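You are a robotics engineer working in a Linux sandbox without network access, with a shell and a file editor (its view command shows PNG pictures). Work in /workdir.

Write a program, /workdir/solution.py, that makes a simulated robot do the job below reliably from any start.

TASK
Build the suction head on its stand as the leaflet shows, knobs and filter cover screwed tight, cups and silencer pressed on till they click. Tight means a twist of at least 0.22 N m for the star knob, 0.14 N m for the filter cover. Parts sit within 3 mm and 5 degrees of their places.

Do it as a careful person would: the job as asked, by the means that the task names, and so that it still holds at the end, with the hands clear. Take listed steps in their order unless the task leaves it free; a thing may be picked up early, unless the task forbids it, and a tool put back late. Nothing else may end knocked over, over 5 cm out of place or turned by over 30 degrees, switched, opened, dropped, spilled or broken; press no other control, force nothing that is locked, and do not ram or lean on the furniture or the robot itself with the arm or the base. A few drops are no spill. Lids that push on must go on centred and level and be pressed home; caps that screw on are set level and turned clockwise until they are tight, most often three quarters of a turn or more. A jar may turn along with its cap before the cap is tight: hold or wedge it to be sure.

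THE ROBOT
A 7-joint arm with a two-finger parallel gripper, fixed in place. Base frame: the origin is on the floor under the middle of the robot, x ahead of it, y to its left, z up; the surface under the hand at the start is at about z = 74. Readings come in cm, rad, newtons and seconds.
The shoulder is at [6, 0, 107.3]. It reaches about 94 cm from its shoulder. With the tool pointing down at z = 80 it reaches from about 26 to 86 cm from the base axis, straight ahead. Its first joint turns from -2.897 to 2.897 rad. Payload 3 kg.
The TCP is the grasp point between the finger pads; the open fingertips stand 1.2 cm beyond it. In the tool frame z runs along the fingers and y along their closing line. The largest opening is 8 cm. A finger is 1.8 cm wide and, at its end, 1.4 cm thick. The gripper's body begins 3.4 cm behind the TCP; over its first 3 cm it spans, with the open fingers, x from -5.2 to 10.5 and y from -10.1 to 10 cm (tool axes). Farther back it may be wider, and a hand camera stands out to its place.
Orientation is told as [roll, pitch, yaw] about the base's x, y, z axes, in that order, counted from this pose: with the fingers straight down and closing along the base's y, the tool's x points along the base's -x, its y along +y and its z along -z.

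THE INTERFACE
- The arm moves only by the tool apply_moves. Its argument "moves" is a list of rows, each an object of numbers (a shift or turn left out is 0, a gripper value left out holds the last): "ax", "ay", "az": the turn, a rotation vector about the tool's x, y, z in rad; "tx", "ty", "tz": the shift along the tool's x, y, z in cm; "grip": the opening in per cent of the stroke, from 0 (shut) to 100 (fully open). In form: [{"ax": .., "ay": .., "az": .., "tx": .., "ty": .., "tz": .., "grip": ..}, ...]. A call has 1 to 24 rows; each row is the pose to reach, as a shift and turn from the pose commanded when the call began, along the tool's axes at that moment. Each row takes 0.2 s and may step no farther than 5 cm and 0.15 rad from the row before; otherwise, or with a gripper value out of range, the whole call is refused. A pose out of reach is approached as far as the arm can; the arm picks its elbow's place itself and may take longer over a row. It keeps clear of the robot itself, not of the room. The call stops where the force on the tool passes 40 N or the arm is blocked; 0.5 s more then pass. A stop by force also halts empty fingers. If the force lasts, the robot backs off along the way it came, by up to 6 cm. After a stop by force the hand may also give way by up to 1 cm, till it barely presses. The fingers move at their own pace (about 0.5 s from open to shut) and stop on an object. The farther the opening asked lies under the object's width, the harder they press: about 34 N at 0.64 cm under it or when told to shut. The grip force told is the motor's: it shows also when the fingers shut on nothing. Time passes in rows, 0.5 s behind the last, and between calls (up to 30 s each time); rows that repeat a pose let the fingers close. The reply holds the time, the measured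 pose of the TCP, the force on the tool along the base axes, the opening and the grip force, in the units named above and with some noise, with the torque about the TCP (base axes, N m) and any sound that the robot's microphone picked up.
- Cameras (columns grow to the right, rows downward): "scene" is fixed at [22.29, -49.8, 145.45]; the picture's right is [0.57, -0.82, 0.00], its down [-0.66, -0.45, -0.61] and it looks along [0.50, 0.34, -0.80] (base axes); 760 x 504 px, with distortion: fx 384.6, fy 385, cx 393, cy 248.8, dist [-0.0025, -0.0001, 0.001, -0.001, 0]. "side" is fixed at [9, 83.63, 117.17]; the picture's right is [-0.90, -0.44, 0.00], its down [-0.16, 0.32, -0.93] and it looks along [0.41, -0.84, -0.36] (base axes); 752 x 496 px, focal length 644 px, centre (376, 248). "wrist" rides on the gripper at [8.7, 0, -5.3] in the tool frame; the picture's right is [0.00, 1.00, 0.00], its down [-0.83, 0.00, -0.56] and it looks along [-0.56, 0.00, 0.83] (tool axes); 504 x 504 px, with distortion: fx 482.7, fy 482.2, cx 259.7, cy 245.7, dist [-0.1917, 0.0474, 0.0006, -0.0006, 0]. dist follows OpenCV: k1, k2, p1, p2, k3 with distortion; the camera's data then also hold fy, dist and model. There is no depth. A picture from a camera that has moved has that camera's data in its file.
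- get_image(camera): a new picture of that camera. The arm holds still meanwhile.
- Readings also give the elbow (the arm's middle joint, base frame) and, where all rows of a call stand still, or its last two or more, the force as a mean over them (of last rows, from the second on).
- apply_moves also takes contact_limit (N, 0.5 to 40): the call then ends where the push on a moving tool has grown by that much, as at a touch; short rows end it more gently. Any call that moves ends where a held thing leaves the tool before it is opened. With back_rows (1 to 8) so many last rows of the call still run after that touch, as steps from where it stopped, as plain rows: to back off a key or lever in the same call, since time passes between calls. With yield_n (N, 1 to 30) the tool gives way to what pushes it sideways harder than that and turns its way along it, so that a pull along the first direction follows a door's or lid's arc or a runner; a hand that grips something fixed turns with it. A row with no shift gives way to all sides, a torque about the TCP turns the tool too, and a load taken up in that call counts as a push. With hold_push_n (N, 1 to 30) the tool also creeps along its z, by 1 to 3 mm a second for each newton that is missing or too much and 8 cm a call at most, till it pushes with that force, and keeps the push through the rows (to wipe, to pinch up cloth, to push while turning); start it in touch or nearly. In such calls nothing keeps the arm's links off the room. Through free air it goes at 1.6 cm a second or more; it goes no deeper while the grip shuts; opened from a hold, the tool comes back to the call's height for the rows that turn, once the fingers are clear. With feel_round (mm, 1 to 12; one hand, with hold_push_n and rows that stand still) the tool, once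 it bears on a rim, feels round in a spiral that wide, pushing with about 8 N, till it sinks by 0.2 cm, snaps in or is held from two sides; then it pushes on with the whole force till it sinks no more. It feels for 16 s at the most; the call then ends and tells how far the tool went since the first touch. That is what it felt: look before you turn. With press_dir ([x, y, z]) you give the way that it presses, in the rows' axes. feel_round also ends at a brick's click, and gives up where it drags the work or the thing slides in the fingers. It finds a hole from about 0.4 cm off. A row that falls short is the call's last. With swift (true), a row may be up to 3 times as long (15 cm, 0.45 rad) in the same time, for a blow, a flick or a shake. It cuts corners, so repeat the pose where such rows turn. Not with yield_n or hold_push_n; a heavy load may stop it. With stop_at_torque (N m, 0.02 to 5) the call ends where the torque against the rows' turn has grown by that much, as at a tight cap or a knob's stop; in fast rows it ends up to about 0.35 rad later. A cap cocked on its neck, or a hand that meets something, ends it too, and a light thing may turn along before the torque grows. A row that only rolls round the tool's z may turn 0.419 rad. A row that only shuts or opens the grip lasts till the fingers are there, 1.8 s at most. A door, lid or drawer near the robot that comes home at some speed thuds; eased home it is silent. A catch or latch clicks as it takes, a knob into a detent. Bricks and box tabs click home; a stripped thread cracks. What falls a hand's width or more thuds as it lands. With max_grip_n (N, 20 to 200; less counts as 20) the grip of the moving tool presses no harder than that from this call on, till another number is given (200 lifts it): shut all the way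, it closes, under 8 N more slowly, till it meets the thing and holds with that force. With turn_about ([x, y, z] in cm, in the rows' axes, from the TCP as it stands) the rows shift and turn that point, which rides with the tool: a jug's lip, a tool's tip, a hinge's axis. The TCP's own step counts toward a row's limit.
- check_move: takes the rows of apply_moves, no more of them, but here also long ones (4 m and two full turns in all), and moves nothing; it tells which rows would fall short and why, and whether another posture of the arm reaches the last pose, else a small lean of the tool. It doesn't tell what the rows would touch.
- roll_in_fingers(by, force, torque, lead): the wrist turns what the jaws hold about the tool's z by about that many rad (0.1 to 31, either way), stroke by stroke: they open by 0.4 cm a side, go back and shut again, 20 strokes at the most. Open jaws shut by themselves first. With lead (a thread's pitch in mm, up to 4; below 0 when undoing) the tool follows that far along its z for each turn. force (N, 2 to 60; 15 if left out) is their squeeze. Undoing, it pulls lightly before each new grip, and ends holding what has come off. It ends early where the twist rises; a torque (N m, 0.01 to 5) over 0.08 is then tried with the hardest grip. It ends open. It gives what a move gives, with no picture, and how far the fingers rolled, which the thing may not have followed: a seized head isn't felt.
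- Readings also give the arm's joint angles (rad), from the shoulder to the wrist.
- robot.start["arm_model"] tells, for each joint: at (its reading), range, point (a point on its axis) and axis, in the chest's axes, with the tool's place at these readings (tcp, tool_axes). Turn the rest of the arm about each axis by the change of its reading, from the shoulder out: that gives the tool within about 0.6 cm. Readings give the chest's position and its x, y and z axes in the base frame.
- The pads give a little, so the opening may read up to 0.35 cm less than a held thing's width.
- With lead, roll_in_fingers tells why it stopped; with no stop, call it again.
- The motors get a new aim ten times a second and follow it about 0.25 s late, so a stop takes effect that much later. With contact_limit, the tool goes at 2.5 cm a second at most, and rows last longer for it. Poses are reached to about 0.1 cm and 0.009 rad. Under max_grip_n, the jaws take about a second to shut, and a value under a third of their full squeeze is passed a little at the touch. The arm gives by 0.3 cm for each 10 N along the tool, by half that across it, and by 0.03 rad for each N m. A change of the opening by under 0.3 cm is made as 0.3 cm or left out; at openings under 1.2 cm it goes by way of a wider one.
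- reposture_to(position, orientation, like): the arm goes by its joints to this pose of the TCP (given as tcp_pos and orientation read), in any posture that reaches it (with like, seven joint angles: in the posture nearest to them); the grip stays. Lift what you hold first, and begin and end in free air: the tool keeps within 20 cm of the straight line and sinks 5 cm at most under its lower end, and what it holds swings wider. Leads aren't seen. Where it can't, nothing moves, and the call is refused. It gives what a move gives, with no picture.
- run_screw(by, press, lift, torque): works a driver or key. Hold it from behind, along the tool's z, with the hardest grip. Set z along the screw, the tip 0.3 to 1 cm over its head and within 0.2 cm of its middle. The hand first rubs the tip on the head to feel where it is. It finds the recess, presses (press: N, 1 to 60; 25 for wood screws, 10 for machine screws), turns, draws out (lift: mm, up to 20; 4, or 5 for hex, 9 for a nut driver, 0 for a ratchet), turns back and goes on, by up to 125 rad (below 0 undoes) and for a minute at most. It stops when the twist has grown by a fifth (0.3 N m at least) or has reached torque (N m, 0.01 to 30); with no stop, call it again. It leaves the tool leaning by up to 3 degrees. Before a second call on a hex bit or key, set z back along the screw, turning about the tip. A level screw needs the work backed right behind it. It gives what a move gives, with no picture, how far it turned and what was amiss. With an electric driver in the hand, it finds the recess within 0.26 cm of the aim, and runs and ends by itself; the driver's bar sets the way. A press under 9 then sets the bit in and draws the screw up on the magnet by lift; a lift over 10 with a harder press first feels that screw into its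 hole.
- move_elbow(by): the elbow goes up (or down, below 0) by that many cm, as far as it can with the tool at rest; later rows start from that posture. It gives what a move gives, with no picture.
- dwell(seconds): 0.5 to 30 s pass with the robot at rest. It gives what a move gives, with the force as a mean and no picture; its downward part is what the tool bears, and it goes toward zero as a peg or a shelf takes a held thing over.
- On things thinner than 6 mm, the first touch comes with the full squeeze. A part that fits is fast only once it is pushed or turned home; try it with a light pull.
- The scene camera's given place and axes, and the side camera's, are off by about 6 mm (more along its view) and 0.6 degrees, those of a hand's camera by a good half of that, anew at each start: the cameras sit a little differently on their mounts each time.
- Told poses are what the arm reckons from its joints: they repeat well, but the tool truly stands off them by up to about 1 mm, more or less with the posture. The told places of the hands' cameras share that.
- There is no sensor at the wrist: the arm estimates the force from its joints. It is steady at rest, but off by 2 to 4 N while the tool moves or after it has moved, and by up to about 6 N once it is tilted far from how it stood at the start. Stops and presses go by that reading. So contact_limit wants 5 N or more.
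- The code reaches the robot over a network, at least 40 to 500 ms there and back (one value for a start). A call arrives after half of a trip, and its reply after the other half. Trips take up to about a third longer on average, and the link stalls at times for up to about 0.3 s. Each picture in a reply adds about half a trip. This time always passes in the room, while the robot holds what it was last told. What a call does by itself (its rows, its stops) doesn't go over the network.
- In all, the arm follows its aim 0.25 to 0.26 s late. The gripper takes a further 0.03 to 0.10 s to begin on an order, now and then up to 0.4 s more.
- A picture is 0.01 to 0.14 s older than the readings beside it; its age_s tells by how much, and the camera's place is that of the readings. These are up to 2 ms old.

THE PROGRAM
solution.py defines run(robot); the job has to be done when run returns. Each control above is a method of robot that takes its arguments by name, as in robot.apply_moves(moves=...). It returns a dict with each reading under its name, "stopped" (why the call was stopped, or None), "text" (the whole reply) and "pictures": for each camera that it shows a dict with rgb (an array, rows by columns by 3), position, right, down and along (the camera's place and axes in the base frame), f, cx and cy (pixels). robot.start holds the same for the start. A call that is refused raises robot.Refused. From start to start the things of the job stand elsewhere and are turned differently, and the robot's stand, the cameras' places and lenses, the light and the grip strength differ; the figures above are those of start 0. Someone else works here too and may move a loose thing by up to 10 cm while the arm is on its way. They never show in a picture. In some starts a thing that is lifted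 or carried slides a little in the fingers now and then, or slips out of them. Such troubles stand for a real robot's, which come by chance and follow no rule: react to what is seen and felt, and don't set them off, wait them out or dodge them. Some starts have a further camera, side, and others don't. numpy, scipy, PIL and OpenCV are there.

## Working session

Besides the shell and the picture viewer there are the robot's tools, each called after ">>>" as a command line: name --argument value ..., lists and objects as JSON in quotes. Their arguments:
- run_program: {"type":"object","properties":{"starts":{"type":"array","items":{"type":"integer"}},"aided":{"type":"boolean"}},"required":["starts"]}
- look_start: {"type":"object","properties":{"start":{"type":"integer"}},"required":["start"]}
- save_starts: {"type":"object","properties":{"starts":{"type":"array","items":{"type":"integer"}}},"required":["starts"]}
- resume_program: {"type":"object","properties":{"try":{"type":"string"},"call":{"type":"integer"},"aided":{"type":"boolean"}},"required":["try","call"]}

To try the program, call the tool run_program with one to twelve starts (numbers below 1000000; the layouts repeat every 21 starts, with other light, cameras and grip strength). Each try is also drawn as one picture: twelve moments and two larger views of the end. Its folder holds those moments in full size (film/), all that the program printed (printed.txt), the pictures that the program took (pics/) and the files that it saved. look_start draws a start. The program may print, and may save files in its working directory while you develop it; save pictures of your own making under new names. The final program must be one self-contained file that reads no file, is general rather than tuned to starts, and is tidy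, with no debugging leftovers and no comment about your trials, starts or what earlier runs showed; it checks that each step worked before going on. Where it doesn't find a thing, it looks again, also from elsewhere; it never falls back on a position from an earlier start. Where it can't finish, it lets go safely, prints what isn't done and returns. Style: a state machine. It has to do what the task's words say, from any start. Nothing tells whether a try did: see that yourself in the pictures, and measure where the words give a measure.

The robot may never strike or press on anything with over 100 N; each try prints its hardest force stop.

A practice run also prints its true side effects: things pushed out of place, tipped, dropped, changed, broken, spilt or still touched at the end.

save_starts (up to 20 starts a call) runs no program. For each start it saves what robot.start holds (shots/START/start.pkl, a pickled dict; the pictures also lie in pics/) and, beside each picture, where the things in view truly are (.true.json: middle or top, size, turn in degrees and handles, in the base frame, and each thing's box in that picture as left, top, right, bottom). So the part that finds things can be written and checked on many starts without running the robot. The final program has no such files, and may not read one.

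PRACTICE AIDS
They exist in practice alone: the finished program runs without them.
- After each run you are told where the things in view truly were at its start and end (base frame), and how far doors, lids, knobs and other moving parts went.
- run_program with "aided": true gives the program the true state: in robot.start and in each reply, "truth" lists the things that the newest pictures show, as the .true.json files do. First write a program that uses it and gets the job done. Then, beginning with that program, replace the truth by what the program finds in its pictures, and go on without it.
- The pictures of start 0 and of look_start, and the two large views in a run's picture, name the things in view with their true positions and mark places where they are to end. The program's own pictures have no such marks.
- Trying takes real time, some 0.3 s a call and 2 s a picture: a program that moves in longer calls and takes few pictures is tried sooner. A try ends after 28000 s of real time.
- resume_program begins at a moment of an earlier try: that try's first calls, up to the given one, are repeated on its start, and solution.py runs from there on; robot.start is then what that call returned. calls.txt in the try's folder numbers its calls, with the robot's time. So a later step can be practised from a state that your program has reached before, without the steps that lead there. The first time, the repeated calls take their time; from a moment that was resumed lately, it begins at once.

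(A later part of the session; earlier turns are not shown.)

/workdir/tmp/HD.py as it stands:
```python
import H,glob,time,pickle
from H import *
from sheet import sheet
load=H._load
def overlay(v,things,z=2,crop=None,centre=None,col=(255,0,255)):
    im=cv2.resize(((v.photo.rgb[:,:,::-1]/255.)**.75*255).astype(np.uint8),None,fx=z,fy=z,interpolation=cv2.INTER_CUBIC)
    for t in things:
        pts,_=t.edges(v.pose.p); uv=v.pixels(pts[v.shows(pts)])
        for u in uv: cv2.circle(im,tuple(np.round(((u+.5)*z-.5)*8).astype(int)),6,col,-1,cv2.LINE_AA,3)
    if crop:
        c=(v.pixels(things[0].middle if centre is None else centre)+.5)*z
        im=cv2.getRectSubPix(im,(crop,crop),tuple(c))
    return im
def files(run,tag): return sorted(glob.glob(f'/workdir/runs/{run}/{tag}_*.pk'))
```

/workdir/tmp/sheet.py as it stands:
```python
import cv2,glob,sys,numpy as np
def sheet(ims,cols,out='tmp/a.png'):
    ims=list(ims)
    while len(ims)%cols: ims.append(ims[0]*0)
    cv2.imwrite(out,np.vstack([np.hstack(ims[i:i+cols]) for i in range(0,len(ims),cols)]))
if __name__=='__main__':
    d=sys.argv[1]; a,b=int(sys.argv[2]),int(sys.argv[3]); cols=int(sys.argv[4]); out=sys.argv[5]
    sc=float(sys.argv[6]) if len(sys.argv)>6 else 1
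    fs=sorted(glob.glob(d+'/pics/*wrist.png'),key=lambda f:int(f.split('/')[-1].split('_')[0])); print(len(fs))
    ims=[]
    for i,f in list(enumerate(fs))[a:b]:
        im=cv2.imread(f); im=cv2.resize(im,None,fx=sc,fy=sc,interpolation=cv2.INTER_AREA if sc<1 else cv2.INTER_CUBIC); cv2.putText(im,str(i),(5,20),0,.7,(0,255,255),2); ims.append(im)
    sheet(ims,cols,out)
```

```bash
cd /workdir && cat src/g_job.py
```

```text
# ---------------------------------------------------------------- the job

CRUISE = TALLEST + 3.0          # height of the TCP over the table while the room is not known
THREAD_PITCH = 0.125
STROKE = 4.4                    # rad that the wrist turns a threaded part at a time
MOST_SETBACKS = 8               # for one seat
MOST_MOVES = 30


def carried_along(tool, before, after):
    """The tool pose that keeps to a part when that goes from one pose to another, with no needless twist."""
    R = turn_onto(before.pose.axis, after.pose.axis)
    if before.kind is ARM:
        twist = wrap(bearing(after.pose.inv.R @ R @ before.pose.R[:, 0]), np.pi)
        R = turn(-twist * after.pose.axis) @ R
    return tool.turned_about(before.middle, R).shifted(after.middle - before.middle)


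class Job:
    """The state machine. Each state does one step, checks it, and returns the next state."""

    def __init__(self, robot):
        self.robot = robot
        self.arm = Arm(robot)
        self.planner = Planner(self.arm)
        self.seats = seats_in_order()
        self.mount, self.white = Pose(), None
        self.stand = self.bench = self.strategy = None
        self.views = []
        self.move = self.held = self.way_out = self.tool = None
        self.setbacks, self.moves = collections.Counter(), collections.Counter()
        self.surveys = self.tries = self.misses = 0
        self.rescued = False

    def run(self):
        state = self.find_stand
        while state:
            try:
                state = state()
            except Exception as trouble:
                print(f"Setback in {state.__name__}: {trouble}")
                if state == self.give_up:
                    break
                self.setbacks[self.seat] += 1
                state = self.recover if self.setbacks[self.seat] < MOST_SETBACKS else self.give_up
        undone = [seat.kind.name for seat in self.seats if not seat.done]
        print("Not done: " + ", ".join(undone) if undone else "The suction head is built.")

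    # ------------------------------------------------------------ means that the states share

    @property
    def seat(self):
        return next((seat for seat in self.seats if not seat.done), None)

    @property
    def loaded(self):
        """Whether the part that was taken is still between the fingers in any way."""
        return bool(self.held) and self.arm.width > 0.2

    @property
    def holding(self):
        """Whether it is held as it should be."""
        return self.loaded and self.held.kind.fills(self.arm.width)

    def room(self):
        return self.bench.room() if self.bench else Room(TABLE_HEIGHT)

    def picture(self):
        picture = self.robot.get_image(camera="wrist")["pictures"]["wrist"]
        return View(picture, self.mount, self.white, Thing(fingers(round(self.arm.width, 1)), self.arm.pose))

    def travel(self, goal, opening=None):
        """Goes to goal through free air, and sets the fingers on the way."""
        way = self.planner.route(self.room(), goal, max(self.arm.width, opening or 0.0), self.held)
        if way is None:
            raise Setback("there is no clear way")
        self.way_out = None
        arrived = self.arm.follow(way, opening)
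        if self.held and not self.holding:
            raise Setback(f"the {self.held.kind.name} has slipped out")
        if not arrived:
            raise Setback(f"the arm fell short ({self.arm.stopped})")

    def look(self, target, distance, swing=0.0, lean=0.3, lowest=CRUISE):
        """Adds a view of target; swing turns the camera off the direction from the robot's shoulder."""
        room, yaw = self.room(), bearing(target - self.planner.kinematics.shoulder) + swing
        goal = self.planner.viewpoint(room, target, distance, yaw, lean, room.level + lowest)
        if goal and self.planner.route(room, goal, FULL_OPENING):
            self.travel(goal, FULL_OPENING)
            self.views.append(self.picture())

    def rise(self):
        self.arm.shift(UP * max(0.0, TABLE_HEIGHT + CRUISE - self.arm.pose.p[2]))

    def withdraw(self):
        if self.way_out:
            self.arm.line(Pose(self.arm.aim.R, self.way_out.p), 1.5)
        self.way_out = None

    def let_go(self):
        self.arm.grip(loose_opening(self.held.kind))
        self.held = None

    def blockers(self, *left_out):
        return [thing for thing in [self.stand, *self.bench.fitted, *self.bench.loose] if thing not in left_out]

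    def seen_at(self, seat, height, views):
        """How much the views look like a seat's part at that height, however it is turned."""
        part, shifts = self.bench.seated(seat, height), flat(lattice(0.15, 0.05))
        views, blockers = best_views(views, part.middle, 4), self.blockers(seat.part, self.bench.carrier(seat))
        yaws = np.arange(0.0, seat.kind.period, 0.12) if seat.kind is KNOB else [0.0]
        return max(slid(part.at(part.pose @ Pose(turn_z(yaw))), views, shifts, blockers)[0] for yaw in yaws)

    def sighted(self, seat, views):
        """The same for the part at any stage of being fastened."""
        return max(self.seen_at(seat, height, views) for height in {seat.rest, seat.home})

    def accept(self, seat, views):
        """Notes that a seat's part has come to rest in it."""
        part = self.bench.seated(seat, seat.rest)
        seat.part = relocated(part, best_views(views, part.middle, 4), 0.3)[1] if seat.kind is ARM else part
        seat.done = not seat.fastened

    def over_seat(self, seat, height, opening):
        """The clearest tool pose that points straight down at that height over a seat."""
        top, room = self.bench.seated(seat, height).pose.p, self.room()
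        tools = [Pose(tool_axes(bearing(self.stand.pose.R[:, 0]) + yaw), top) for yaw in np.arange(4) * np.pi / 2]
        options = [(self.planner.awkwardness(tool), [(tool.back(0.5), opening, None)], tool) for tool in tools]
        for tool in self.planner.workable(room, options):
            return tool
        raise Setback(f"the hand can't get at the {seat.kind.name}")

    # ------------------------------------------------------------ states: finding things

    def find_stand(self):
        self.rise()
        cameras = [name for name in self.robot.start["pictures"] if name != "wrist"]
        guesses = [stand_guess(View(self.robot.get_image(camera=name)["pictures"][name])) for name in cameras]
        spots = [pose.p for score, pose in sorted(guesses, key=first, reverse=True) if score > 0.3]
        spots += [reach * heading(angle) + TABLE_HEIGHT * UP for reach in (58, 42, 72) for angle in (0.7, 0.3, -0.1, 1.1, -0.5, -0.9)]
        for spot in spots:
            self.views = []
            self.look(spot + 5.0 * UP, 36.0)
            for score, pose in map(stand_guess, self.views):
                if score > 0.36:
                    self.stand = Thing(STAND, pose)
                    return self.survey
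        raise Setback("the stand is nowhere to be seen")

    def survey(self):
        """Looks the table over from above, a little differently each time."""
        self.views, shift = [], 4.0 * np.sin(2.4 * self.surveys)
        for row, x in enumerate((-13.0, 3.0, 19.0)):
            for y in np.linspace(-48.0, 48.0, 6)[::(-1) ** row]:
                self.look(self.stand.pose([x + 0.5 * shift, y + shift, 0.0]), 40.0, swing=0.12 * shift)
        self.surveys += 1
        if len(self.views) < 6:
            raise Setback("the table can't be looked over")
        if self.bench is None:
            self.adjust(0.4)
            self.bench = Bench(self.stand, self.views, self.seats)
        return self.circle_stand

    def adjust(self, height_spread):
        near = [view for view in self.views if view.shows(self.stand.pose([[0.0, 0.0, BEAM_TOP]]))[0]]
        if len(near) < 2:
            raise Setback("too few views show the stand")
        self.stand, self.mount = calibrate(self.stand, near, height_spread)
        self.white = table_colour(self.stand, near)
        for view in self.views:
            view.pose, view.photo = view.told @ self.mount, Photo(view.photo.rgb, self.white)

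    def circle_stand(self):
        facing = bearing(self.stand.pose.R[:, 0]) - bearing(self.stand.pose.p - self.planner.kinematics.shoulder)
        for x, z, swing, lean in ((0, 5, -1.2, 0.45), (-3, 3, 0.0, -0.2), (0, 5, 1.2, 0.15), (0, 5, 2.2, 0.6), (3, 3, np.pi, -0.1)):
            self.look(self.stand.pose([x, 0.0, z]), 28.0, facing + swing, lean, lowest=16.0)
        return self.study if self.strategy else self.touch_stand

    def touch_stand(self):
        """Feels how high the beam is, which pins down the camera's place on the hand as well."""
        self.adjust(0.4)
        tools = [Pose(self.stand.pose.R @ tool_axes(yaw), self.stand.pose([0.0, 5.6, BEAM_TOP + FINGERTIP]))
                 for yaw in (np.pi / 2, -np.pi / 2)]
        tool = min(tools, key=self.planner.awkwardness)
        self.travel(tool.back(5.0), 0.0)
        self.way_out = self.arm.aim
        if self.arm.creep(tool, UP, (2.5, 1.0, -1.0), np.zeros(3), 6.0):
            raise Setback("the beam is not where it seemed to be")
        self.stand = self.stand.shifted(UP * (self.arm.pose.p[2] - tool.p[2]))
        self.withdraw()
        self.adjust(0.01)
        self.bench = Bench(self.stand, self.views, self.seats)
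        self.strategy = Strategy(self.planner, self.bench)
        return self.study

    def study(self):
        """Finds the parts in the views, with a closer look at those that are in doubt."""
        seat = self.seat
        sighted = self.sighted(seat, self.views) if seat and self.moves[seat] else 0.0
        if seat and sighted < 0.2:
            seat.part, seat.turned = None, 0.0
        self.bench.study(self.views)
        doubts = self.bench.doubts[:8]
        for spot, swing in itertools.product(sorted(doubts, key=bearing), (-0.8, 0.8)):
            self.look(spot, 22.0, swing, lean=0.1, lowest=10.0)
        if doubts:
            self.bench.study(self.views)
        if sighted > LEAST_LIKENESS and not seat.part and self.bench.lacks(seat.kind):
            self.accept(seat, self.views)
        self.views, self.rescued = [], False
        return self.choose

    # ------------------------------------------------------------ states: moving a part

    def choose(self):
        seat = self.seat
        if seat is None:
            return self.inspect
        self.moves[seat] += 1
        if self.moves[seat] > MOST_MOVES:
            return self.give_up
        self.planner.whim = 0.6 * self.setbacks[seat]
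        if seat.part:
            return self.screw if seat.twist else self.press
        self.move = None if self.rescued else self.strategy.rescue()
        self.rescued = self.move is None
        self.move = self.move or self.strategy.toward(seat)
        if self.move is None:
            raise Setback(f"no {seat.kind.name} is in sight and within reach")
        return self.approach

    def approach(self):
        """Comes close to the part and looks whether it is still there."""
        grip = self.move.grip
        self.travel(grip.standoff, grip.opening)
        view, blockers = self.picture(), self.blockers(self.move.part)
        if view.shows(grip.part.edges(view.pose.p)[0], blockers).mean() > 0.35:
            score, part = relocated(grip.part, [view], 0.7, blockers)
            if score < LEAST_LIKENESS:
                raise Setback(f"the {part.kind.name} is not where it was")
            self.move.grip = Grip(part, carried_along(grip.tool, grip.part, part), grip.opening, grip.slant)
        return self.grasp

    def grasp(self):
        grip = self.move.grip
        self.way_out = grip.standoff
        self.arm.line(self.way_out)
        self.arm.creep(grip.tool, grip.out, (3.5, 1.5, 0.0), np.zeros(3), 7.0)
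        if gap(self.arm.pose, grip.tool) > 0.5:
            raise Setback(f"the fingers met something on the way to the {grip.part.kind.name}")
        self.arm.grip(0.0)
        self.held = centred(grip.part.placed(self.arm.pose.inv))
        if not self.holding:
            self.held = None
            self.arm.grip(grip.opening)
            raise Setback(f"the fingers did not get the {grip.part.kind.name} right")
        self.bench.loose.remove(self.move.part)
        self.arm.shift(0.15 * UP)
        self.withdraw()
        if not self.holding:
            raise Setback(f"the {self.held.kind.name} has slipped out")
        return self.carry if self.move.seat else self.park

    def look_at_load(self, view):
        """Finds out how the part sits in the fingers by now."""
        score, self.held = in_hand(self.held, self.arm.pose, view)
        if score < 0.1:
            raise Setback(f"the {self.held.kind.name} sits badly in the fingers")

    def park(self):
        """Sets the held part down on the table."""
        move = self.move
        spot = move.grip.held.placed(move.down).middle * [1, 1, 0] + self.bench.level * UP
        tool = setting_down(self.held, move.down.R, spot)
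        self.travel(tool.shifted(HOVER * UP))
        self.arm.creep(tool, UP, (1.2, -0.4), np.zeros(3), 5.0)
        if not self.holding:
            raise Setback(f"the {self.held.kind.name} has slipped out")
        part = settled(self.held.placed(self.arm.pose), move.tilt, self.bench.level)
        self.let_go()
        self.way_out = self.arm.aim.back(STANDOFF)
        self.withdraw()
        view = self.picture()
        score, part = relocated(part, [view], 2.5)
        if score < LEAST_LIKENESS:
            raise Setback(f"the {part.kind.name} did not stay as it was set down")
        self.bench.loose.append(part if move.tilt % 180 else right_way_round(part, [view]))
        return self.choose

    def carry(self):
        seat = self.move.seat
        rise = seat.entry - seat.rest + HOVER
        tool = self.planner.fitting(self.room(), self.held, self.bench.seated(seat, seat.rest).pose, rise)
        if tool is None:
            raise Setback(f"the {seat.kind.name} can't be fitted as it is held")
        self.travel(tool.shifted(rise * UP))
        self.tries = self.misses = 0
        return self.align

    def align(self):
        """Brings the held part right over its seat, by a picture that shows both; after a miss it aims a little aside."""
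        seat, view = self.move.seat, self.picture()
        self.look_at_load(view)
        load = self.held.placed(self.arm.pose)
        carrier = self.bench.carrier(seat)
        loose = carrier.shape is ARM.shape
        carrier = fit(carrier, [view], [0.1, 0.1, 0.005, 1e-4, 1e-4, 0.04 if loose else 1e-4],
                      (10, 5, 3, 2) if loose else (5, 3, 2), self.blockers(carrier) + [load])
        if seat.carrier:
            seat.carrier.part = carrier
        aside = 0.05 * self.misses * heading(2.4 * self.misses)
        target = Part(seat.kind, carrier.pose @ Pose(p=aside + [seat.x, seat.y, seat.rest]))
        self.tool = carried_along(self.arm.pose, load, target)
        self.way_out = self.tool.shifted((seat.entry - seat.rest + HOVER) * UP)
        self.tries += 1
        if self.tries > 8 or abs(lean_on(self.held)) > MOST_FITTING_LEAN + 0.15:
            raise Setback(f"the {seat.kind.name} does not go on as it is held")
        far = gap(self.arm.pose, self.way_out) > 1.0
        self.arm.line(self.way_out, 1.5)
        return self.align if far else self.insert

    def insert(self):
        """Lowers the part into its seat. A cross arm that meets something swivels in the fingers, so it is looked at."""
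        seat, arm = self.move.seat, self.arm
        depth, target = seat.entry - seat.rest, self.tool(self.held.pose.p)

        def height():
            return (arm.pose(self.held.pose.p) - target)[2]

        arm.heard, allowed = "", 0.45 if seat.kind is ARM else min(0.5 * depth, 0.3)
        arm.creep(self.tool, UP, (depth + 1.5, depth + 0.8, depth + 0.25, -0.2), self.held.pose.p, 6.0)
        if self.holding and seat.kind is ARM:
            self.look_at_load(self.picture())
        elif self.holding and height() > allowed:
            arm.follow([arm.aim] * 3, hold_push_n=8.0, feel_round=4.0, press_dir=list(-UP @ arm.aim.R))
            if height() > allowed:
                arm.shift(-height() * UP, 0.15, contact_limit=8.0)
        if not self.holding:
            raise Setback(f"the {seat.kind.name} has slipped out")
        if height() > allowed:
            self.misses += 1
            self.withdraw()
            return self.align
        return self.release

    def release(self):
        """Lets go of the part and looks whether it sits in its place."""
        seat = self.move.seat
        self.let_go()
        self.withdraw()
        views = [self.picture()]
        if self.seen_at(seat, seat.rest, views) < 0.3:
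            raise Setback(f"the {seat.kind.name} is not in its place")
        self.accept(seat, views)
        if seat.clicks and "snap" in self.arm.heard:
            self.finish(seat)
        return self.choose

    # ------------------------------------------------------------ states: fastening

    def finish(self, seat):
        seat.part, seat.done = self.bench.seated(seat, seat.home), True

    def screw(self):
        """Turns a part clockwise until two strokes have found it tight; a second go begins by loosening it."""
        seat, arm = self.seat, self.arm
        opening = loose_opening(seat.kind)
        top = self.bench.seated(seat, seat.rest).pose([0.0, 0.0, seat.kind.hold + 0.2])
        start = Pose(tool_axes(bearing(top - self.planner.kinematics.shoulder) + 3.05), top)
        self.travel(start.back(4.5), opening)
        self.way_out, idle, tight = arm.aim, [], 0
        for loosen in [seat.turned > 0] + [False] * 24:
            tool = start.back(-min(seat.turned * THREAD_PITCH / (2 * np.pi), seat.rest - seat.home))
            idle.append(arm.moment[2])
            arm.aim = arm.pose
            if not arm.line(tool, 0.5, contact_limit=8.0):
                raise Setback(f"the fingers met something at the {seat.kind.name}")
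            idle.append(arm.moment[2])
            if loosen:
                arm.roll(tool, 0.0, STROKE)
                arm.grip(0.0)
                arm.roll(tool, STROKE, 0.0)
            arm.grip(0.0)
            if not seat.kind.fills(arm.width):
                arm.grip(opening)
                raise Setback(f"the {seat.kind.name} is not in its place")
            free = arm.roll(tool, 0.0, STROKE, 0.2, hold_push_n=4.0, stop_at_torque=seat.twist + 0.1)
            tight = 0 if free else tight + self.tighten(np.mean(idle) + seat.twist)
            arm.grip(opening)
            idle.append(arm.moment[2])
            stroke = (bearing(tool.R[:, 1]) - bearing(arm.pose.R[:, 1]) + 0.5) % (2 * np.pi) - 0.5
            seat.turned += stroke - STROKE * loosen
            if tight == 2:
                return self.check_screw
            arm.roll(tool, stroke, 0.0)
        raise Setback(f"the {seat.kind.name} does not get tight")

    def tighten(self, reading):
        """Turns on in small steps; tells whether the torque has grown well past that reading."""
        twists, most = [], -np.inf
        while len(twists) < 16 and most < reading + 0.22:
            self.arm.follow([self.arm.aim @ Pose(turn_z(0.035))] * 2)
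            twists.append(self.arm.moment[2])
            most = max(most, np.mean(twists[-4:])) if len(twists) >= 4 else most
        return most > reading + 0.12

    def check_screw(self):
        """Makes sure that the part has gone down its thread, rather than jammed on it."""
        seat = self.seat
        self.withdraw()
        if seat.turned / (2 * np.pi) < 0.7 * (seat.rest - seat.home) / THREAD_PITCH:
            views = [self.picture()]
            if self.seen_at(seat, seat.home, views) < self.seen_at(seat, seat.rest, views):
                raise Setback(f"the {seat.kind.name} has jammed")
        self.finish(seat)
        return self.choose

    def press(self):
        """Presses a part on with the shut fingertips until it clicks, or is felt to be home already."""
        seat = self.seat
        tool = self.over_seat(seat, seat.rest + seat.kind.shape.corners[:, 2].max() + FINGERTIP, 0.0)
        self.travel(tool.back(2.5), 0.0)
        self.way_out, self.arm.heard = self.arm.aim, ""
        for force in (24.0, 33.0):
            if "snap" not in self.arm.heard:
                self.arm.line(tool.back(0.8), 0.5)
                self.arm.creep(tool, UP, (0.4, -2.0), np.zeros(3), force)
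        depth = (tool.p - self.arm.pose.p)[2]
        self.withdraw()
        if "snap" not in self.arm.heard and not 0.08 < depth < 0.6:
            raise Setback(f"the {seat.kind.name} did not click")
        self.finish(seat)
        return self.choose

    # ------------------------------------------------------------ states: ending and starting over

    def inspect(self):
        """Looks whether the parts that hold all the others are still in their places."""
        self.views = []
        for swing in (-1.0, 0.0, 1.0):
            self.look(self.stand.pose([0.0, 0.0, 11.0]), 32.0, swing, lean=0.0, lowest=24.0)
        for seat in self.seats:
            if seat.fastened and self.views and self.seen_at(seat, seat.home, self.views) < 0.2:
                seat.done = False
                raise Setback(f"the {seat.kind.name} is no longer in its place")
        return None

    def recover(self):
        """Backs away, puts back what it holds, and has a fresh look."""
        self.withdraw()
        self.unwind()
        if self.loaded:
            self.put_back()
        self.held = None
        return self.survey if self.stand else self.find_stand

    def unwind(self):
        """Rises and takes an easy posture, if the arm has come into another one."""
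        if np.abs(self.planner.postures([self.arm.pose])[0] - self.arm.joints).max() > 1.2:
            self.rise()
            yaw = bearing(self.arm.pose.p)
            home = Pose(tool_axes(yaw), 50.0 * heading(yaw) + (TABLE_HEIGHT + CRUISE + 10.0) * UP)
            self.arm.reposture(home, self.planner.postures([home])[0][0])

    def put_back(self):
        """Sets the held part down where it was taken."""
        grip = self.move.grip
        self.travel(grip.standoff)
        self.way_out = self.arm.aim
        self.arm.creep(grip.tool, grip.out, (3.5, 1.5, 0.0), np.zeros(3), 5.0)
        self.let_go()
        self.withdraw()

    def give_up(self):
        """Leaves the hand empty and clear of everything."""
        self.withdraw()
        if self.loaded:
            try:
                self.put_back()
            except Setback:
                self.way_out = self.arm.aim
                self.arm.shift((self.bench.level - self.arm.aim.p[2]) * UP, 0.5, contact_limit=5.0)
                self.let_go()
                self.withdraw()
        return None


def run(robot):
    Job(robot).run()
```

```bash
cd /workdir && cat tmp/R.sh tmp/L.sh tmp/J.py tmp/ed.py build.py; ls runs | tail -20; tmp/R.sh 019
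```

```text
#!/bin/bash
for d in /workdir/runs/$1_*; do echo "== $(basename $d) $(tail -1 $d/log.txt | sed 's/  */ /g') feel $(grep -c 'feel_round' $d/log.txt) $(grep CHOOSE $d/log.txt | tail -1 | sed 's/.*cpu/cpu/')"; grep -E '!!!' $d/log.txt | sed 's/  */ /g' | cut -c1-150; done
#!/bin/bash
# L.sh run from to : compact log
awk -v a=$2 -v b=$3 '$1>=a && $1<=b' /workdir/runs/$1/log.txt | sed 's/      \. apply//; s/hold_push_n/hp/; s/stop_at_torque/st/; s/contact_limit/cl/; s/the force on the tool changed by as much as was asked/TOUCH/; s/the torque grew by the amount asked/TORQUE/' | { if [ -z "$4" ]; then sed 's/ q \[[^]]*\]//'; else cat; fi; } | sed 's/  */ /g' | cut -d' ' -f1,2,4- | cut -c1-220
from HD import *
class A: pass
_start=pickle.load(open('/workdir/data/1.pkl','rb'))['start']
def world(f):
    st=load(f); B=st['bench']; a=A(); a.robot=A(); a.robot.start=_start; pl=Planner(a); S=Strategy(pl,B)
    def at(p): a.aim=p; a.joints=pl.postures([p])[0][0]
    at(Pose(tool_axes(0),[45,0,107]))
    return st,B,pl,S,at
def sub(f,a,b):
    f='/workdir/src/'+f+'.py'; s=open(f).read(); assert s.count(a)==1,(f,a,s.count(a)); open(f,'w').write(s.replace(a,b))
def cut(f,a,b,new):
    f='/workdir/src/'+f+'.py'; s=open(f).read(); assert s.count(a)==1,(f,a,s.count(a)); i=s.index(a); j=s.index(b,i+1) if b else len(s); open(f,'w').write(s[:i]+new+s[j:])
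import glob,sys
src='\n\n'.join(open(f).read().rstrip('\n')+'\n' for f in sorted(glob.glob('/workdir/src/*.py')))
h=open('/workdir/dev/harness.py').read()
open('/workdir/tmp/S.py','w').write(src)
open('/workdir/tmp/H.py','w').write(src+h)
if len(sys.argv)>1:
    open('/workdir/solution.py','w').write(src if sys.argv[1]=='final' else src+'\n\n'+h.replace('#CFG#','_CFG.update(%s)'%(sys.argv[2] if len(sys.argv)>2 else '')))
015_start12
016_start0
017_start1
017_start13
017_start15
017_start4
017_start5
017_start9
018_start10
018_start13
018_start4
018_start5
018_start7
018_start9
019_start11
019_start18
019_start20
019_start3
019_start4
019_start8
== 019_start11 1054 2038.5 END 20 setbacks 2 turned [np.float64(19.1), np.float64(38.8), np.float64(38.9)] feel 6 cpu 391 mem 600
 135 355.2 !!! carry Setback('the filter element has slipped out') 
 376 804.6 !!! grasp Setback('the cross arm has slipped out') 
== 019_start18  876 1916.2 END 11 setbacks 6 turned [np.float64(19.4), np.float64(39.2), np.float64(38.8)] feel 2 cpu 455 mem 641
 102 275.2 !!! grasp Setback('the fingers did not get the spring right') 
 208 508.9 !!! release Setback('the filter element is not in its place') 
 719 1584.7 !!! choose Setback('no spring is in sight and within reach') 
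 774 1705.8 !!! choose Setback('no spring is in sight and within reach') 
 825 1799.0 !!! choose Setback('no spring is in sight and within reach') 
 876 1916.2 !!! choose Setback('no spring is in sight and within reach') 
== 019_start20  942 1973.0 END 20 setbacks 1 turned [np.float64(19.2), np.float64(38.6), np.float64(38.4)] feel 5 cpu 190 mem 593
 564 1243.0 !!! approach Setback('the arm fell short (None)') 
== 019_start3  469 1010.4 END 3 setbacks 5 turned [np.float64(19.3), 0.0, 0.0] feel 0 cpu 283 mem 661
 99 228.7 !!! park Setback('the cross arm did not stay as it was set down') 
 282 601.9 !!! grasp Setback('the fingers met something on the way to the cross arm') 
 346 744.0 !!! grasp Setback('the fingers did not get the cross arm right') 
 407 879.0 !!! grasp Setback('the fingers met something on the way to the cross arm') 
 468 1009.3 !!! grasp Setback('the fingers met something on the way to the cross arm') 
== 019_start4  812 1561.1 END 20 setbacks 0 turned [np.float64(19.4), np.float64(38.6), np.float64(38.9)] feel 7 cpu 94 mem 529
== 019_start8  883 1786.6 END 20 setbacks 1 turned [np.float64(19.1), np.float64(38.5), np.float64(38.6)] feel 8 cpu 147 mem 602
 286 620.6 !!! carry Setback('the cross arm has slipped out') 
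```

```bash
cd /workdir && cat dev/harness.py tmp/HD.py; tmp/L.sh 019_start18 60 130
```

```text
# ---- development harness (never part of the final program)
import time as _time, pickle as _pickle, os as _os, sys as _sys, resource as _res, traceback as _tb
cv2.setNumThreads(1)
np.set_printoptions(precision=2, suppress=True, linewidth=200)
_CFG = dict(resume=None, stop_after=None, most=None)
#CFG#
_G = globals()
_STATIC = {}
for _n in ('STAND', 'LEAFLET', 'EJECTOR', 'FILTER', 'SILENCER', 'COVER', 'ARM', 'KNOB', 'SPRING', 'COLLAR', 'CUP'):
    _STATIC[_n] = _G[_n]
    if hasattr(_G[_n], 'shape'): _STATIC[_n + '.shape'] = _G[_n].shape
_STATIC.update(T0=TRAYS[0], T1=TRAYS[1])
for _n in ('Pose', 'Thing', 'Part', 'Seat', 'Bench', 'Plan', 'Move', 'Grip', 'View', 'Photo'): _STATIC['c' + _n] = _G[_n]
_IDS = {id(v): k for k, v in _STATIC.items()}
class _P(_pickle.Pickler):
    def persistent_id(self, o): return _IDS.get(id(o))
class _U(_pickle.Unpickler):
    def persistent_load(self, k): return _STATIC[k]
def _dump(o, f):
    with open(f, 'wb') as h: _P(h, 2).dump(o)
def _load(f):
    return _U(open(f, 'rb')).load()
_S = dict(calls=0, clock=0.0, truth=[], log=None, n=0, pic=None)
def _log(*a):
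    if _S['log']: print('%4d %6.1f' % (_S['calls'], _S['clock']), *a, file=_S['log'], flush=True)
class _Robot:
    def __init__(self, r): self.r = r; self.start = r.start; self.Refused = r.Refused
    def __getattr__(self, name):
        f = getattr(self.r, name)
        def call(**k):
            _S['calls'] += 1
            rep = f(**k); _S['clock'] = rep.get('clock', _S['clock'])
            if 'truth' in rep: _S['truth'] = rep['truth']
            if name == 'get_image': _S['pic'] = rep['pictures'].get('wrist')
            else:
                opts = {a: b for a, b in k.items() if a not in ('moves', 'press_dir')}
                heard = [l for l in rep['text'].splitlines() if l.startswith('heard')]
                _log('      .', name[:5], len(k.get('moves', ())), opts or '', np.array(rep['tcp_pos']), 'F', np.array(rep['ft_force']).round(0), 'Mz %.2f w %.2f g %.0f' % (rep['moment'][2], rep['width'], rep['finger_force']), 'q', np.array(rep['joint angles']).round(1), (rep['stopped'] or '').split(';')[0].replace('stopped in ', ''), *heard)
                if 'feel_round' in k: _log('      . feel', rep['text'].split('elbow')[-1].replace('\n', ' | ')[-300:])
            return rep
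        return call
def _near(part):
    T = [t for t in _S['truth'] if part.kind.name.split()[-1] in t['name']]
    if not T: return ''
    t = min(T, key=lambda t: np.linalg.norm(part.middle - t['centre']))
    return 'true-est %s tilt %s' % (np.array(t['centre']) - part.middle, t.get('tilt'))
def _show(p): return '%s %s t%.0f' % (p.kind.name, p.middle, np.degrees(angle_between(p.pose.axis, UP)))
def _spy(name, after):
    f = _G[name]
    def g(*a, **k):
        r = f(*a, **k); after(r, *a, **k); return r
    _G[name] = g
def _keep(tag, *o):
    if _S['log']: _dump((o, _S['truth']), '%s_%04d.pk' % (tag, _S['calls']))
def _a1(r, part, views, *a):
    _log('    relocated %.2f' % r[0], _show(r[1]), 'moved', r[1].middle - part.middle, _near(r[1])); _keep('rel', part, views, *a)
def _a2(r, held, tool, view):
    _log('    in_hand %.2f' % r[0], r[1].kind.name, 'foot', r[1].pose.p, 'change', r[1].pose.p - held.pose.p, rotvec_of(r[1].pose.R @ held.pose.R.T), _near(r[1].placed(tool))); _keep('hand', held, tool, view)
_spy('relocated', _a1); _spy('in_hand', _a2)
_spy('calibrate', lambda r, *a: _log('    calibrate', len(a[1]), r[0].pose.p, 'mount', r[1].p, rotvec_of(r[1].R) * 1000))
_spy('stand_guess', lambda r, *a: _log('    guess %.2f' % r[0], r[1].p))
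_seen = Job.seen_at
def _seen2(self, seat, h, view):
    r = _seen(self, seat, h, view); _log('    seen_at', seat.kind.name, h, '%.2f' % r); _keep('seen', self.bench.seated(seat, h), view if len(view) < 2 else None); return r
Job.seen_at = _seen2
_study = Bench.study
def _study2(self, views):
    t = _time.process_time(); _keep('study', self, views) if _CFG.get('keep_study', True) else 0; _study(self, views)
    _log('    study %d views %.0fs trays %d doubts %d' % (len(views), _time.process_time() - t, len(self.trays), len(self.doubts)), len(self.loose), 'of', sum(not s.part for s in self.seats), '; '.join(_show(p) for p in self.loose if p.tilt > .1))
Bench.study = _study2
_FIELDS = [k for k in ('seats mount white stand bench move held way_out tool surveys setbacks tries rescued').split()]
def _wrap(name):
    f = getattr(Job, name)
    def g(self):
        if name == 'choose':
            _dump({k: v for k, v in vars(self).items() if k not in ('robot', 'arm', 'planner', 'strategy', 'views')}, 'state_%04d.pk' % _S['calls'])
            if _CFG['stop_after'] is not None and sum(s.done for s in self.seats) >= _CFG['stop_after']: return None
        _log(name.upper(), 'cpu %.0f mem %d' % (_time.process_time(), _res.getrusage(0).ru_maxrss / 1000) if name == 'choose' else '')
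        try: r = f(self)
        except Exception as e:
            _log('!!!', name, repr(e), '' if isinstance(e, Setback) else _tb.format_exc()); raise
        if name == 'choose' and r == self.approach:
            m = self.move; _log('  >>', _show(m.part), 'to', 'seat' if m.seat else 'table %d' % m.tilt, 'yaw/lean', np.array(yaw_and_lean(m.grip.tool.R)), 'open', m.grip.opening, 'slant %.2f skew %.2f' % (m.grip.slant, m.grip.part.pose.axis @ m.grip.tool.R[:, 1]), 'at', self.stand.pose.inv(m.part.middle))
        if name == 'align':
            s = self.move.seat; _log('    target', self.tool(self.held.pose.p), 'vs stand', self.stand.pose.inv(self.tool(self.held.pose.p)))
        if name == 'insert' and r == self.release: _log('    foot-target', self.arm.pose(self.held.pose.p) - self.tool(self.held.pose.p))
        return r
    g.__name__ = name; setattr(Job, name, g)
for _n, _f in list(vars(Job).items()):
    if callable(_f) and _f.__code__.co_argcount == 1 and not _f.__code__.co_flags & 4 and _n not in ('run', 'room', 'picture', 'withdraw', 'let_go', 'put_back', 'rise', 'unwind'): _wrap(_n)
def run(robot):
    global MOST_SETBACKS
    _S['log'] = open('log.txt', 'w'); job = Job(_Robot(robot))
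    if _CFG['most']: MOST_SETBACKS = _CFG['most']
    if _CFG['resume']:
        f = _CFG['resume']; vars(job).update(_load(f)); job.strategy = Strategy(job.planner, job.bench); _S['calls'] = int(f[-7:-3]); job.find_stand = job.choose
    job.run(); _log('END', sum(s.done for s in job.seats), 'setbacks', sum(job.setbacks.values()), 'turned', [round(s.turned, 1) for s in job.seats if s.twist])
import H,glob,time,pickle
from H import *
from sheet import sheet
load=H._load
def overlay(v,things,z=2,crop=None,centre=None,col=(255,0,255)):
    im=cv2.resize(((v.photo.rgb[:,:,::-1]/255.)**.75*255).astype(np.uint8),None,fx=z,fy=z,interpolation=cv2.INTER_CUBIC)
    for t in things:
        pts,_=t.edges(v.pose.p); uv=v.pixels(pts[v.shows(pts)])
        for u in uv: cv2.circle(im,tuple(np.round(((u+.5)*z-.5)*8).astype(int)),6,col,-1,cv2.LINE_AA,3)
    if crop:
        c=(v.pixels(things[0].middle if centre is None else centre)+.5)*z
        im=cv2.getRectSubPix(im,(crop,crop),tuple(c))
    return im
def files(run,tag): return sorted(glob.glob(f'/workdir/runs/{run}/{tag}_*.pk'))
 60 15 [87.05 10.06 87.7 ] F [-0. -1. 0.] Mz -0.03 w 8.01 g 0 
 62 13 [55.19 34.86 88.07] F [-2. -1. 2.] Mz -0.10 w 8.01 g 0 
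 64 15 [56.52 32.93 88.13] F [-0. 0. -2.] Mz -0.04 w 8.01 g 0 
 66 14 [57.82 47.94 88.56] F [-1. -0. 1.] Mz -0.02 w 8.01 g 0 
 68 15 [59.38 46.12 88.64] F [-0. 1. 2.] Mz -0.19 w 8.01 g 0 
 70 12 [23.27 45.16 89.63] F [-1. 0. -0.] Mz -0.10 w 8.01 g 0 
 72 15 [25.47 44.31 89.63] F [-2. 0. 0.] Mz 0.03 w 8.01 g 0 
 74 14 [19.01 46.49 88.63] F [-1. -2. 1.] Mz -0.02 w 8.01 g 0 
 76 15 [21.23 45.82 88.58] F [-0. -0. -0.] Mz 0.05 w 8.01 g 0 
 77 study 33 views 18s trays 2 doubts 3 20 of 20 silencer [90.23 14.66 75.34] t63; spring [56.74 34.5 74.75] t90
 77 CHOOSE cpu 67 mem 546
 77 >> star knob [65.36 15.12 75.25] t0 to table 0 yaw/lean [-1.62 0.6 ] open 4.9 slant 0.00 skew 0.00 at [ -4.04 -11.5 1.23]
 77 APPROACH 
 78 24 [56.46 25.63 88.52] F [-0. -0. 1.] Mz 0.21 w 4.89 g 0 
 79 10 [65.19 10.86 82.87] F [ 1. -2. 3.] Mz 0.17 w 4.89 g 0 
 80 relocated 0.77 star knob [65.35 15.13 75.26] t0 moved [-0.01 0.02 0. ] true-est [ 0.05 0.07 -0.06] tilt 0
 80 GRASP 
 81 1 [65.15 10.88 82.86] F [ 1. -2. 2.] Mz 0.20 w 4.89 g 0 
 82 9 {'cl': 7.0} [65.23 13.13 79.54] F [-1. -2. 2.] Mz 0.19 w 4.89 g 0 
 83 14 {'cl': 7.0} [65.31 14.28 77.93] F [-0. -2. 0.] Mz 0.14 w 4.89 g 0 
 84 11 {'cl': 7.0} [65.43 15.09 76.66] F [ 0. -3. 2.] Mz 0.19 w 4.89 g 0 
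 85 1 [65.42 15.09 76.65] F [ 0. -3. 2.] Mz 0.21 w 3.35 g 32 
 86 1 [65.4 15.09 76.77] F [ 0. -3. 2.] Mz 0.11 w 3.35 g 31 
 87 5 [65.15 10.84 82.89] F [-0. 0. 1.] Mz 0.02 w 3.35 g 31 
 87 PARK 
 88 24 [16.89 53.7 88.99] F [-0. 0. 0.] Mz -0.11 w 3.35 g 31 
 89 3 [16.93 53.68 79.62] F [-1. -1. 1.] Mz 0.01 w 3.35 g 31 
 90 12 {'cl': 5.0} [16.9 53.67 77.76] F [-2. -1. 0.] Mz 0.10 w 3.35 g 30 
 91 11 {'cl': 5.0} [16.89 53.64 76.65] F [-1. 0. 1.] Mz 0.13 w 3.35 g 31 row 10: TOUCH
 92 1 [16.88 53.64 76.65] F [-1. -0. 1.] Mz 0.09 w 4.37 g 0 
 93 6 [18.98 57.31 82.81] F [-2. -3. 0.] Mz -0.40 w 4.37 g 0 
 94 relocated 0.79 star knob [16.9 53.56 75.25] t0 moved [ 0.03 -0.05 0. ] true-est [-0. 0.04 -0.05] tilt 0
 94 CHOOSE cpu 72 mem 550
 94 >> spring [56.74 34.5 74.75] t90 to table 90 yaw/lean [1.55 0.88] open 4.5 slant -0.02 skew -0.64 at [3.56 8.3 0.73]
 94 APPROACH 
 95 13 [55.91 41.69 80.34] F [-1. 0. -1.] Mz -0.17 w 4.37 g 0 
 96 relocated 0.59 spring [56.83 34.48 74.75] t90 moved [ 0.09 -0.01 0. ] true-est [-0.13 0.12 -0.05] tilt 90
 96 GRASP 
 97 1 [55.87 41.71 80.37] F [-2. 0. -2.] Mz -0.12 w 4.37 g 0 
 98 9 {'cl': 7.0} [55.89 38.54 77.85] F [-1. 0. -0.] Mz 0.02 w 4.37 g 0 
 99 14 {'cl': 7.0} [55.84 36.97 76.76] F [-1. 2. 0.] Mz -0.05 w 4.37 g 0 
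 100 11 {'cl': 7.0} [55.83 35.91 75.85] F [-0. 2. 1.] Mz 0.00 w 4.37 g 1 
 101 1 [55.7 36.18 76. ] F [-4. 6. 7.] Mz -0.04 w 0.00 g 24 
 102 1 [55.67 36.18 76.02] F [-2. 0. 1.] Mz -0.03 w 4.47 g 0 
 102 !!! grasp Setback('the fingers did not get the spring right') 
 102 RECOVER 
 103 6 [55.92 41.7 80.38] F [-1. -0. 0.] Mz -0.25 w 4.47 g 0 
 103 SURVEY 
 104 19 [ 73.35 -15.41 106.98] F [-0. -1. 0.] Mz -0.02 w 7.98 g 0 
 106 7 [ 65.32 -2.12 106.97] F [-1. -0. -0.] Mz -0.02 w 7.98 g 0 
 108 8 [ 52.24 10.14 106.98] F [-1. 0. 0.] Mz -0.19 w 7.98 g 0 
 110 7 [ 40.11 22.21 106.98] F [-0. -0. 0.] Mz -0.05 w 7.98 g 0 
 112 7 [ 28.49 34.8 106.98] F [-0. 1. -0.] Mz 0.00 w 7.98 g 0 
 114 8 [ 16.82 48.3 107.01] F [ 0. 0. -0.] Mz -0.14 w 7.98 g 0 
 116 7 [ 27.36 59.52 106.93] F [-2. -2. 1.] Mz -0.13 w 7.98 g 0 
 118 8 [ 39.51 46.21 106.91] F [-1. 0. -0.] Mz -0.10 w 7.98 g 0 
 120 7 [ 51.55 33.42 106.91] F [ 0. -1. -1.] Mz -0.02 w 7.98 g 0 
 122 7 [ 63.98 20.92 106.93] F [-2. -1. -1.] Mz -0.04 w 7.98 g 0 
 124 7 [ 72.03 6.05 106.93] F [-0. -0. 1.] Mz -0.07 w 7.98 g 0 
 126 7 [ 79.04 -7.55 106.91] F [ 1. -1. -0.] Mz -0.05 w 7.98 g 0 
 128 5 [ 84.22 -0.98 106.92] F [-0. 0. 1.] Mz -0.13 w 7.98 g 0 
 130 7 [ 78.78 13.1 106.88] F [1. 0. 0.] Mz 0.06 w 7.98 g 0 
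```

```bash
cd /workdir && grep -E "CHOOSE|!!!" runs/019_start3/log.txt | cut -c1-250; grep -n -i -E "40 N|passes|force" runs/019_start11/log.txt | grep -v "changed by as much" | cut -c1-250 | head
```

```text
  69  142.6 CHOOSE cpu 61 mem 528
  84  193.1 CHOOSE cpu 68 mem 532
  99  228.7 !!! park Setback('the cross arm did not stay as it was set down') 
 158  332.0 CHOOSE cpu 128 mem 631
 174  393.7 CHOOSE cpu 134 mem 631
 193  432.7 CHOOSE cpu 140 mem 631
 212  465.0 CHOOSE cpu 140 mem 631
 232  502.1 CHOOSE cpu 141 mem 631
 276  586.7 CHOOSE cpu 141 mem 631
 282  601.9 !!! grasp Setback('the fingers met something on the way to the cross arm') 
 338  699.9 CHOOSE cpu 185 mem 656
 346  744.0 !!! grasp Setback('the fingers did not get the cross arm right') 
 402  840.2 CHOOSE cpu 240 mem 661
 407  879.0 !!! grasp Setback('the fingers met something on the way to the cross arm') 
 463  972.2 CHOOSE cpu 283 mem 661
 468 1009.3 !!! grasp Setback('the fingers met something on the way to the cross arm') 
487: 450  989.5       . apply 1  [43.38 28.33 75.94] F [-3.  1.  2.] Mz 0.29 w 1.98 g 28 q [ 1.   0.5 -0.2  2.4 -2.2  0.7 -0.2] row 1: the force on the tool passed its limit at 40 N (the readings are from after the stop)
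950: 835 1646.5       . feel nce the first touch: [-0.02, -0.03, -3.51] | chest position: [0.01, -0.0, 107.3] | chest axes: [[1.0, 0.0, 0.0], [0.0, 1.0, 0.0], [0.0, 0.0, 1.0]] | stops so far: 1, the hardest at 40 N | stopped in row 3: it sank and bea
981: 855 1683.4       . feel nce the first touch: [-0.02, -0.05, -3.54] | chest position: [0.01, -0.0, 107.3] | chest axes: [[1.0, 0.0, 0.0], [0.0, 1.0, 0.0], [0.0, 0.0, 1.0]] | stops so far: 1, the hardest at 40 N | stopped in row 3: it sank and bea
1147: 965 1878.9       . feel ince the first touch: [-0.13, -0.3, -0.85] | chest position: [0.01, -0.0, 107.3] | chest axes: [[1.0, 0.0, 0.0], [0.0, 1.0, 0.0], [0.0, 0.0, 1.0]] | stops so far: 1, the hardest at 40 N | stopped in row 3: it sank and be
1185: 990 1928.0       . feel ince the first touch: [0.09, -0.01, -0.77] | chest position: [0.01, -0.0, 107.3] | chest axes: [[1.0, 0.0, 0.0], [0.0, 1.0, 0.0], [0.0, 0.0, 1.0]] | stops so far: 1, the hardest at 40 N | stopped in row 3: it sank and be
1223:1015 1973.4       . feel ince the first touch: [0.04, -0.07, -0.88] | chest position: [0.01, -0.0, 107.3] | chest axes: [[1.0, 0.0, 0.0], [0.0, 1.0, 0.0], [0.0, 0.0, 1.0]] | stops so far: 1, the hardest at 40 N | stopped in row 3: it sank and be
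1261:1040 2018.9       . feel ince the first touch: [-0.02, -0.13, 0.03] | chest position: [0.01, -0.0, 107.3] | chest axes: [[1.0, 0.0, 0.0], [0.0, 1.0, 0.0], [0.0, 0.0, 1.0]] | stops so far: 1, the hardest at 40 N | stopped in row 3: it sank and be
```

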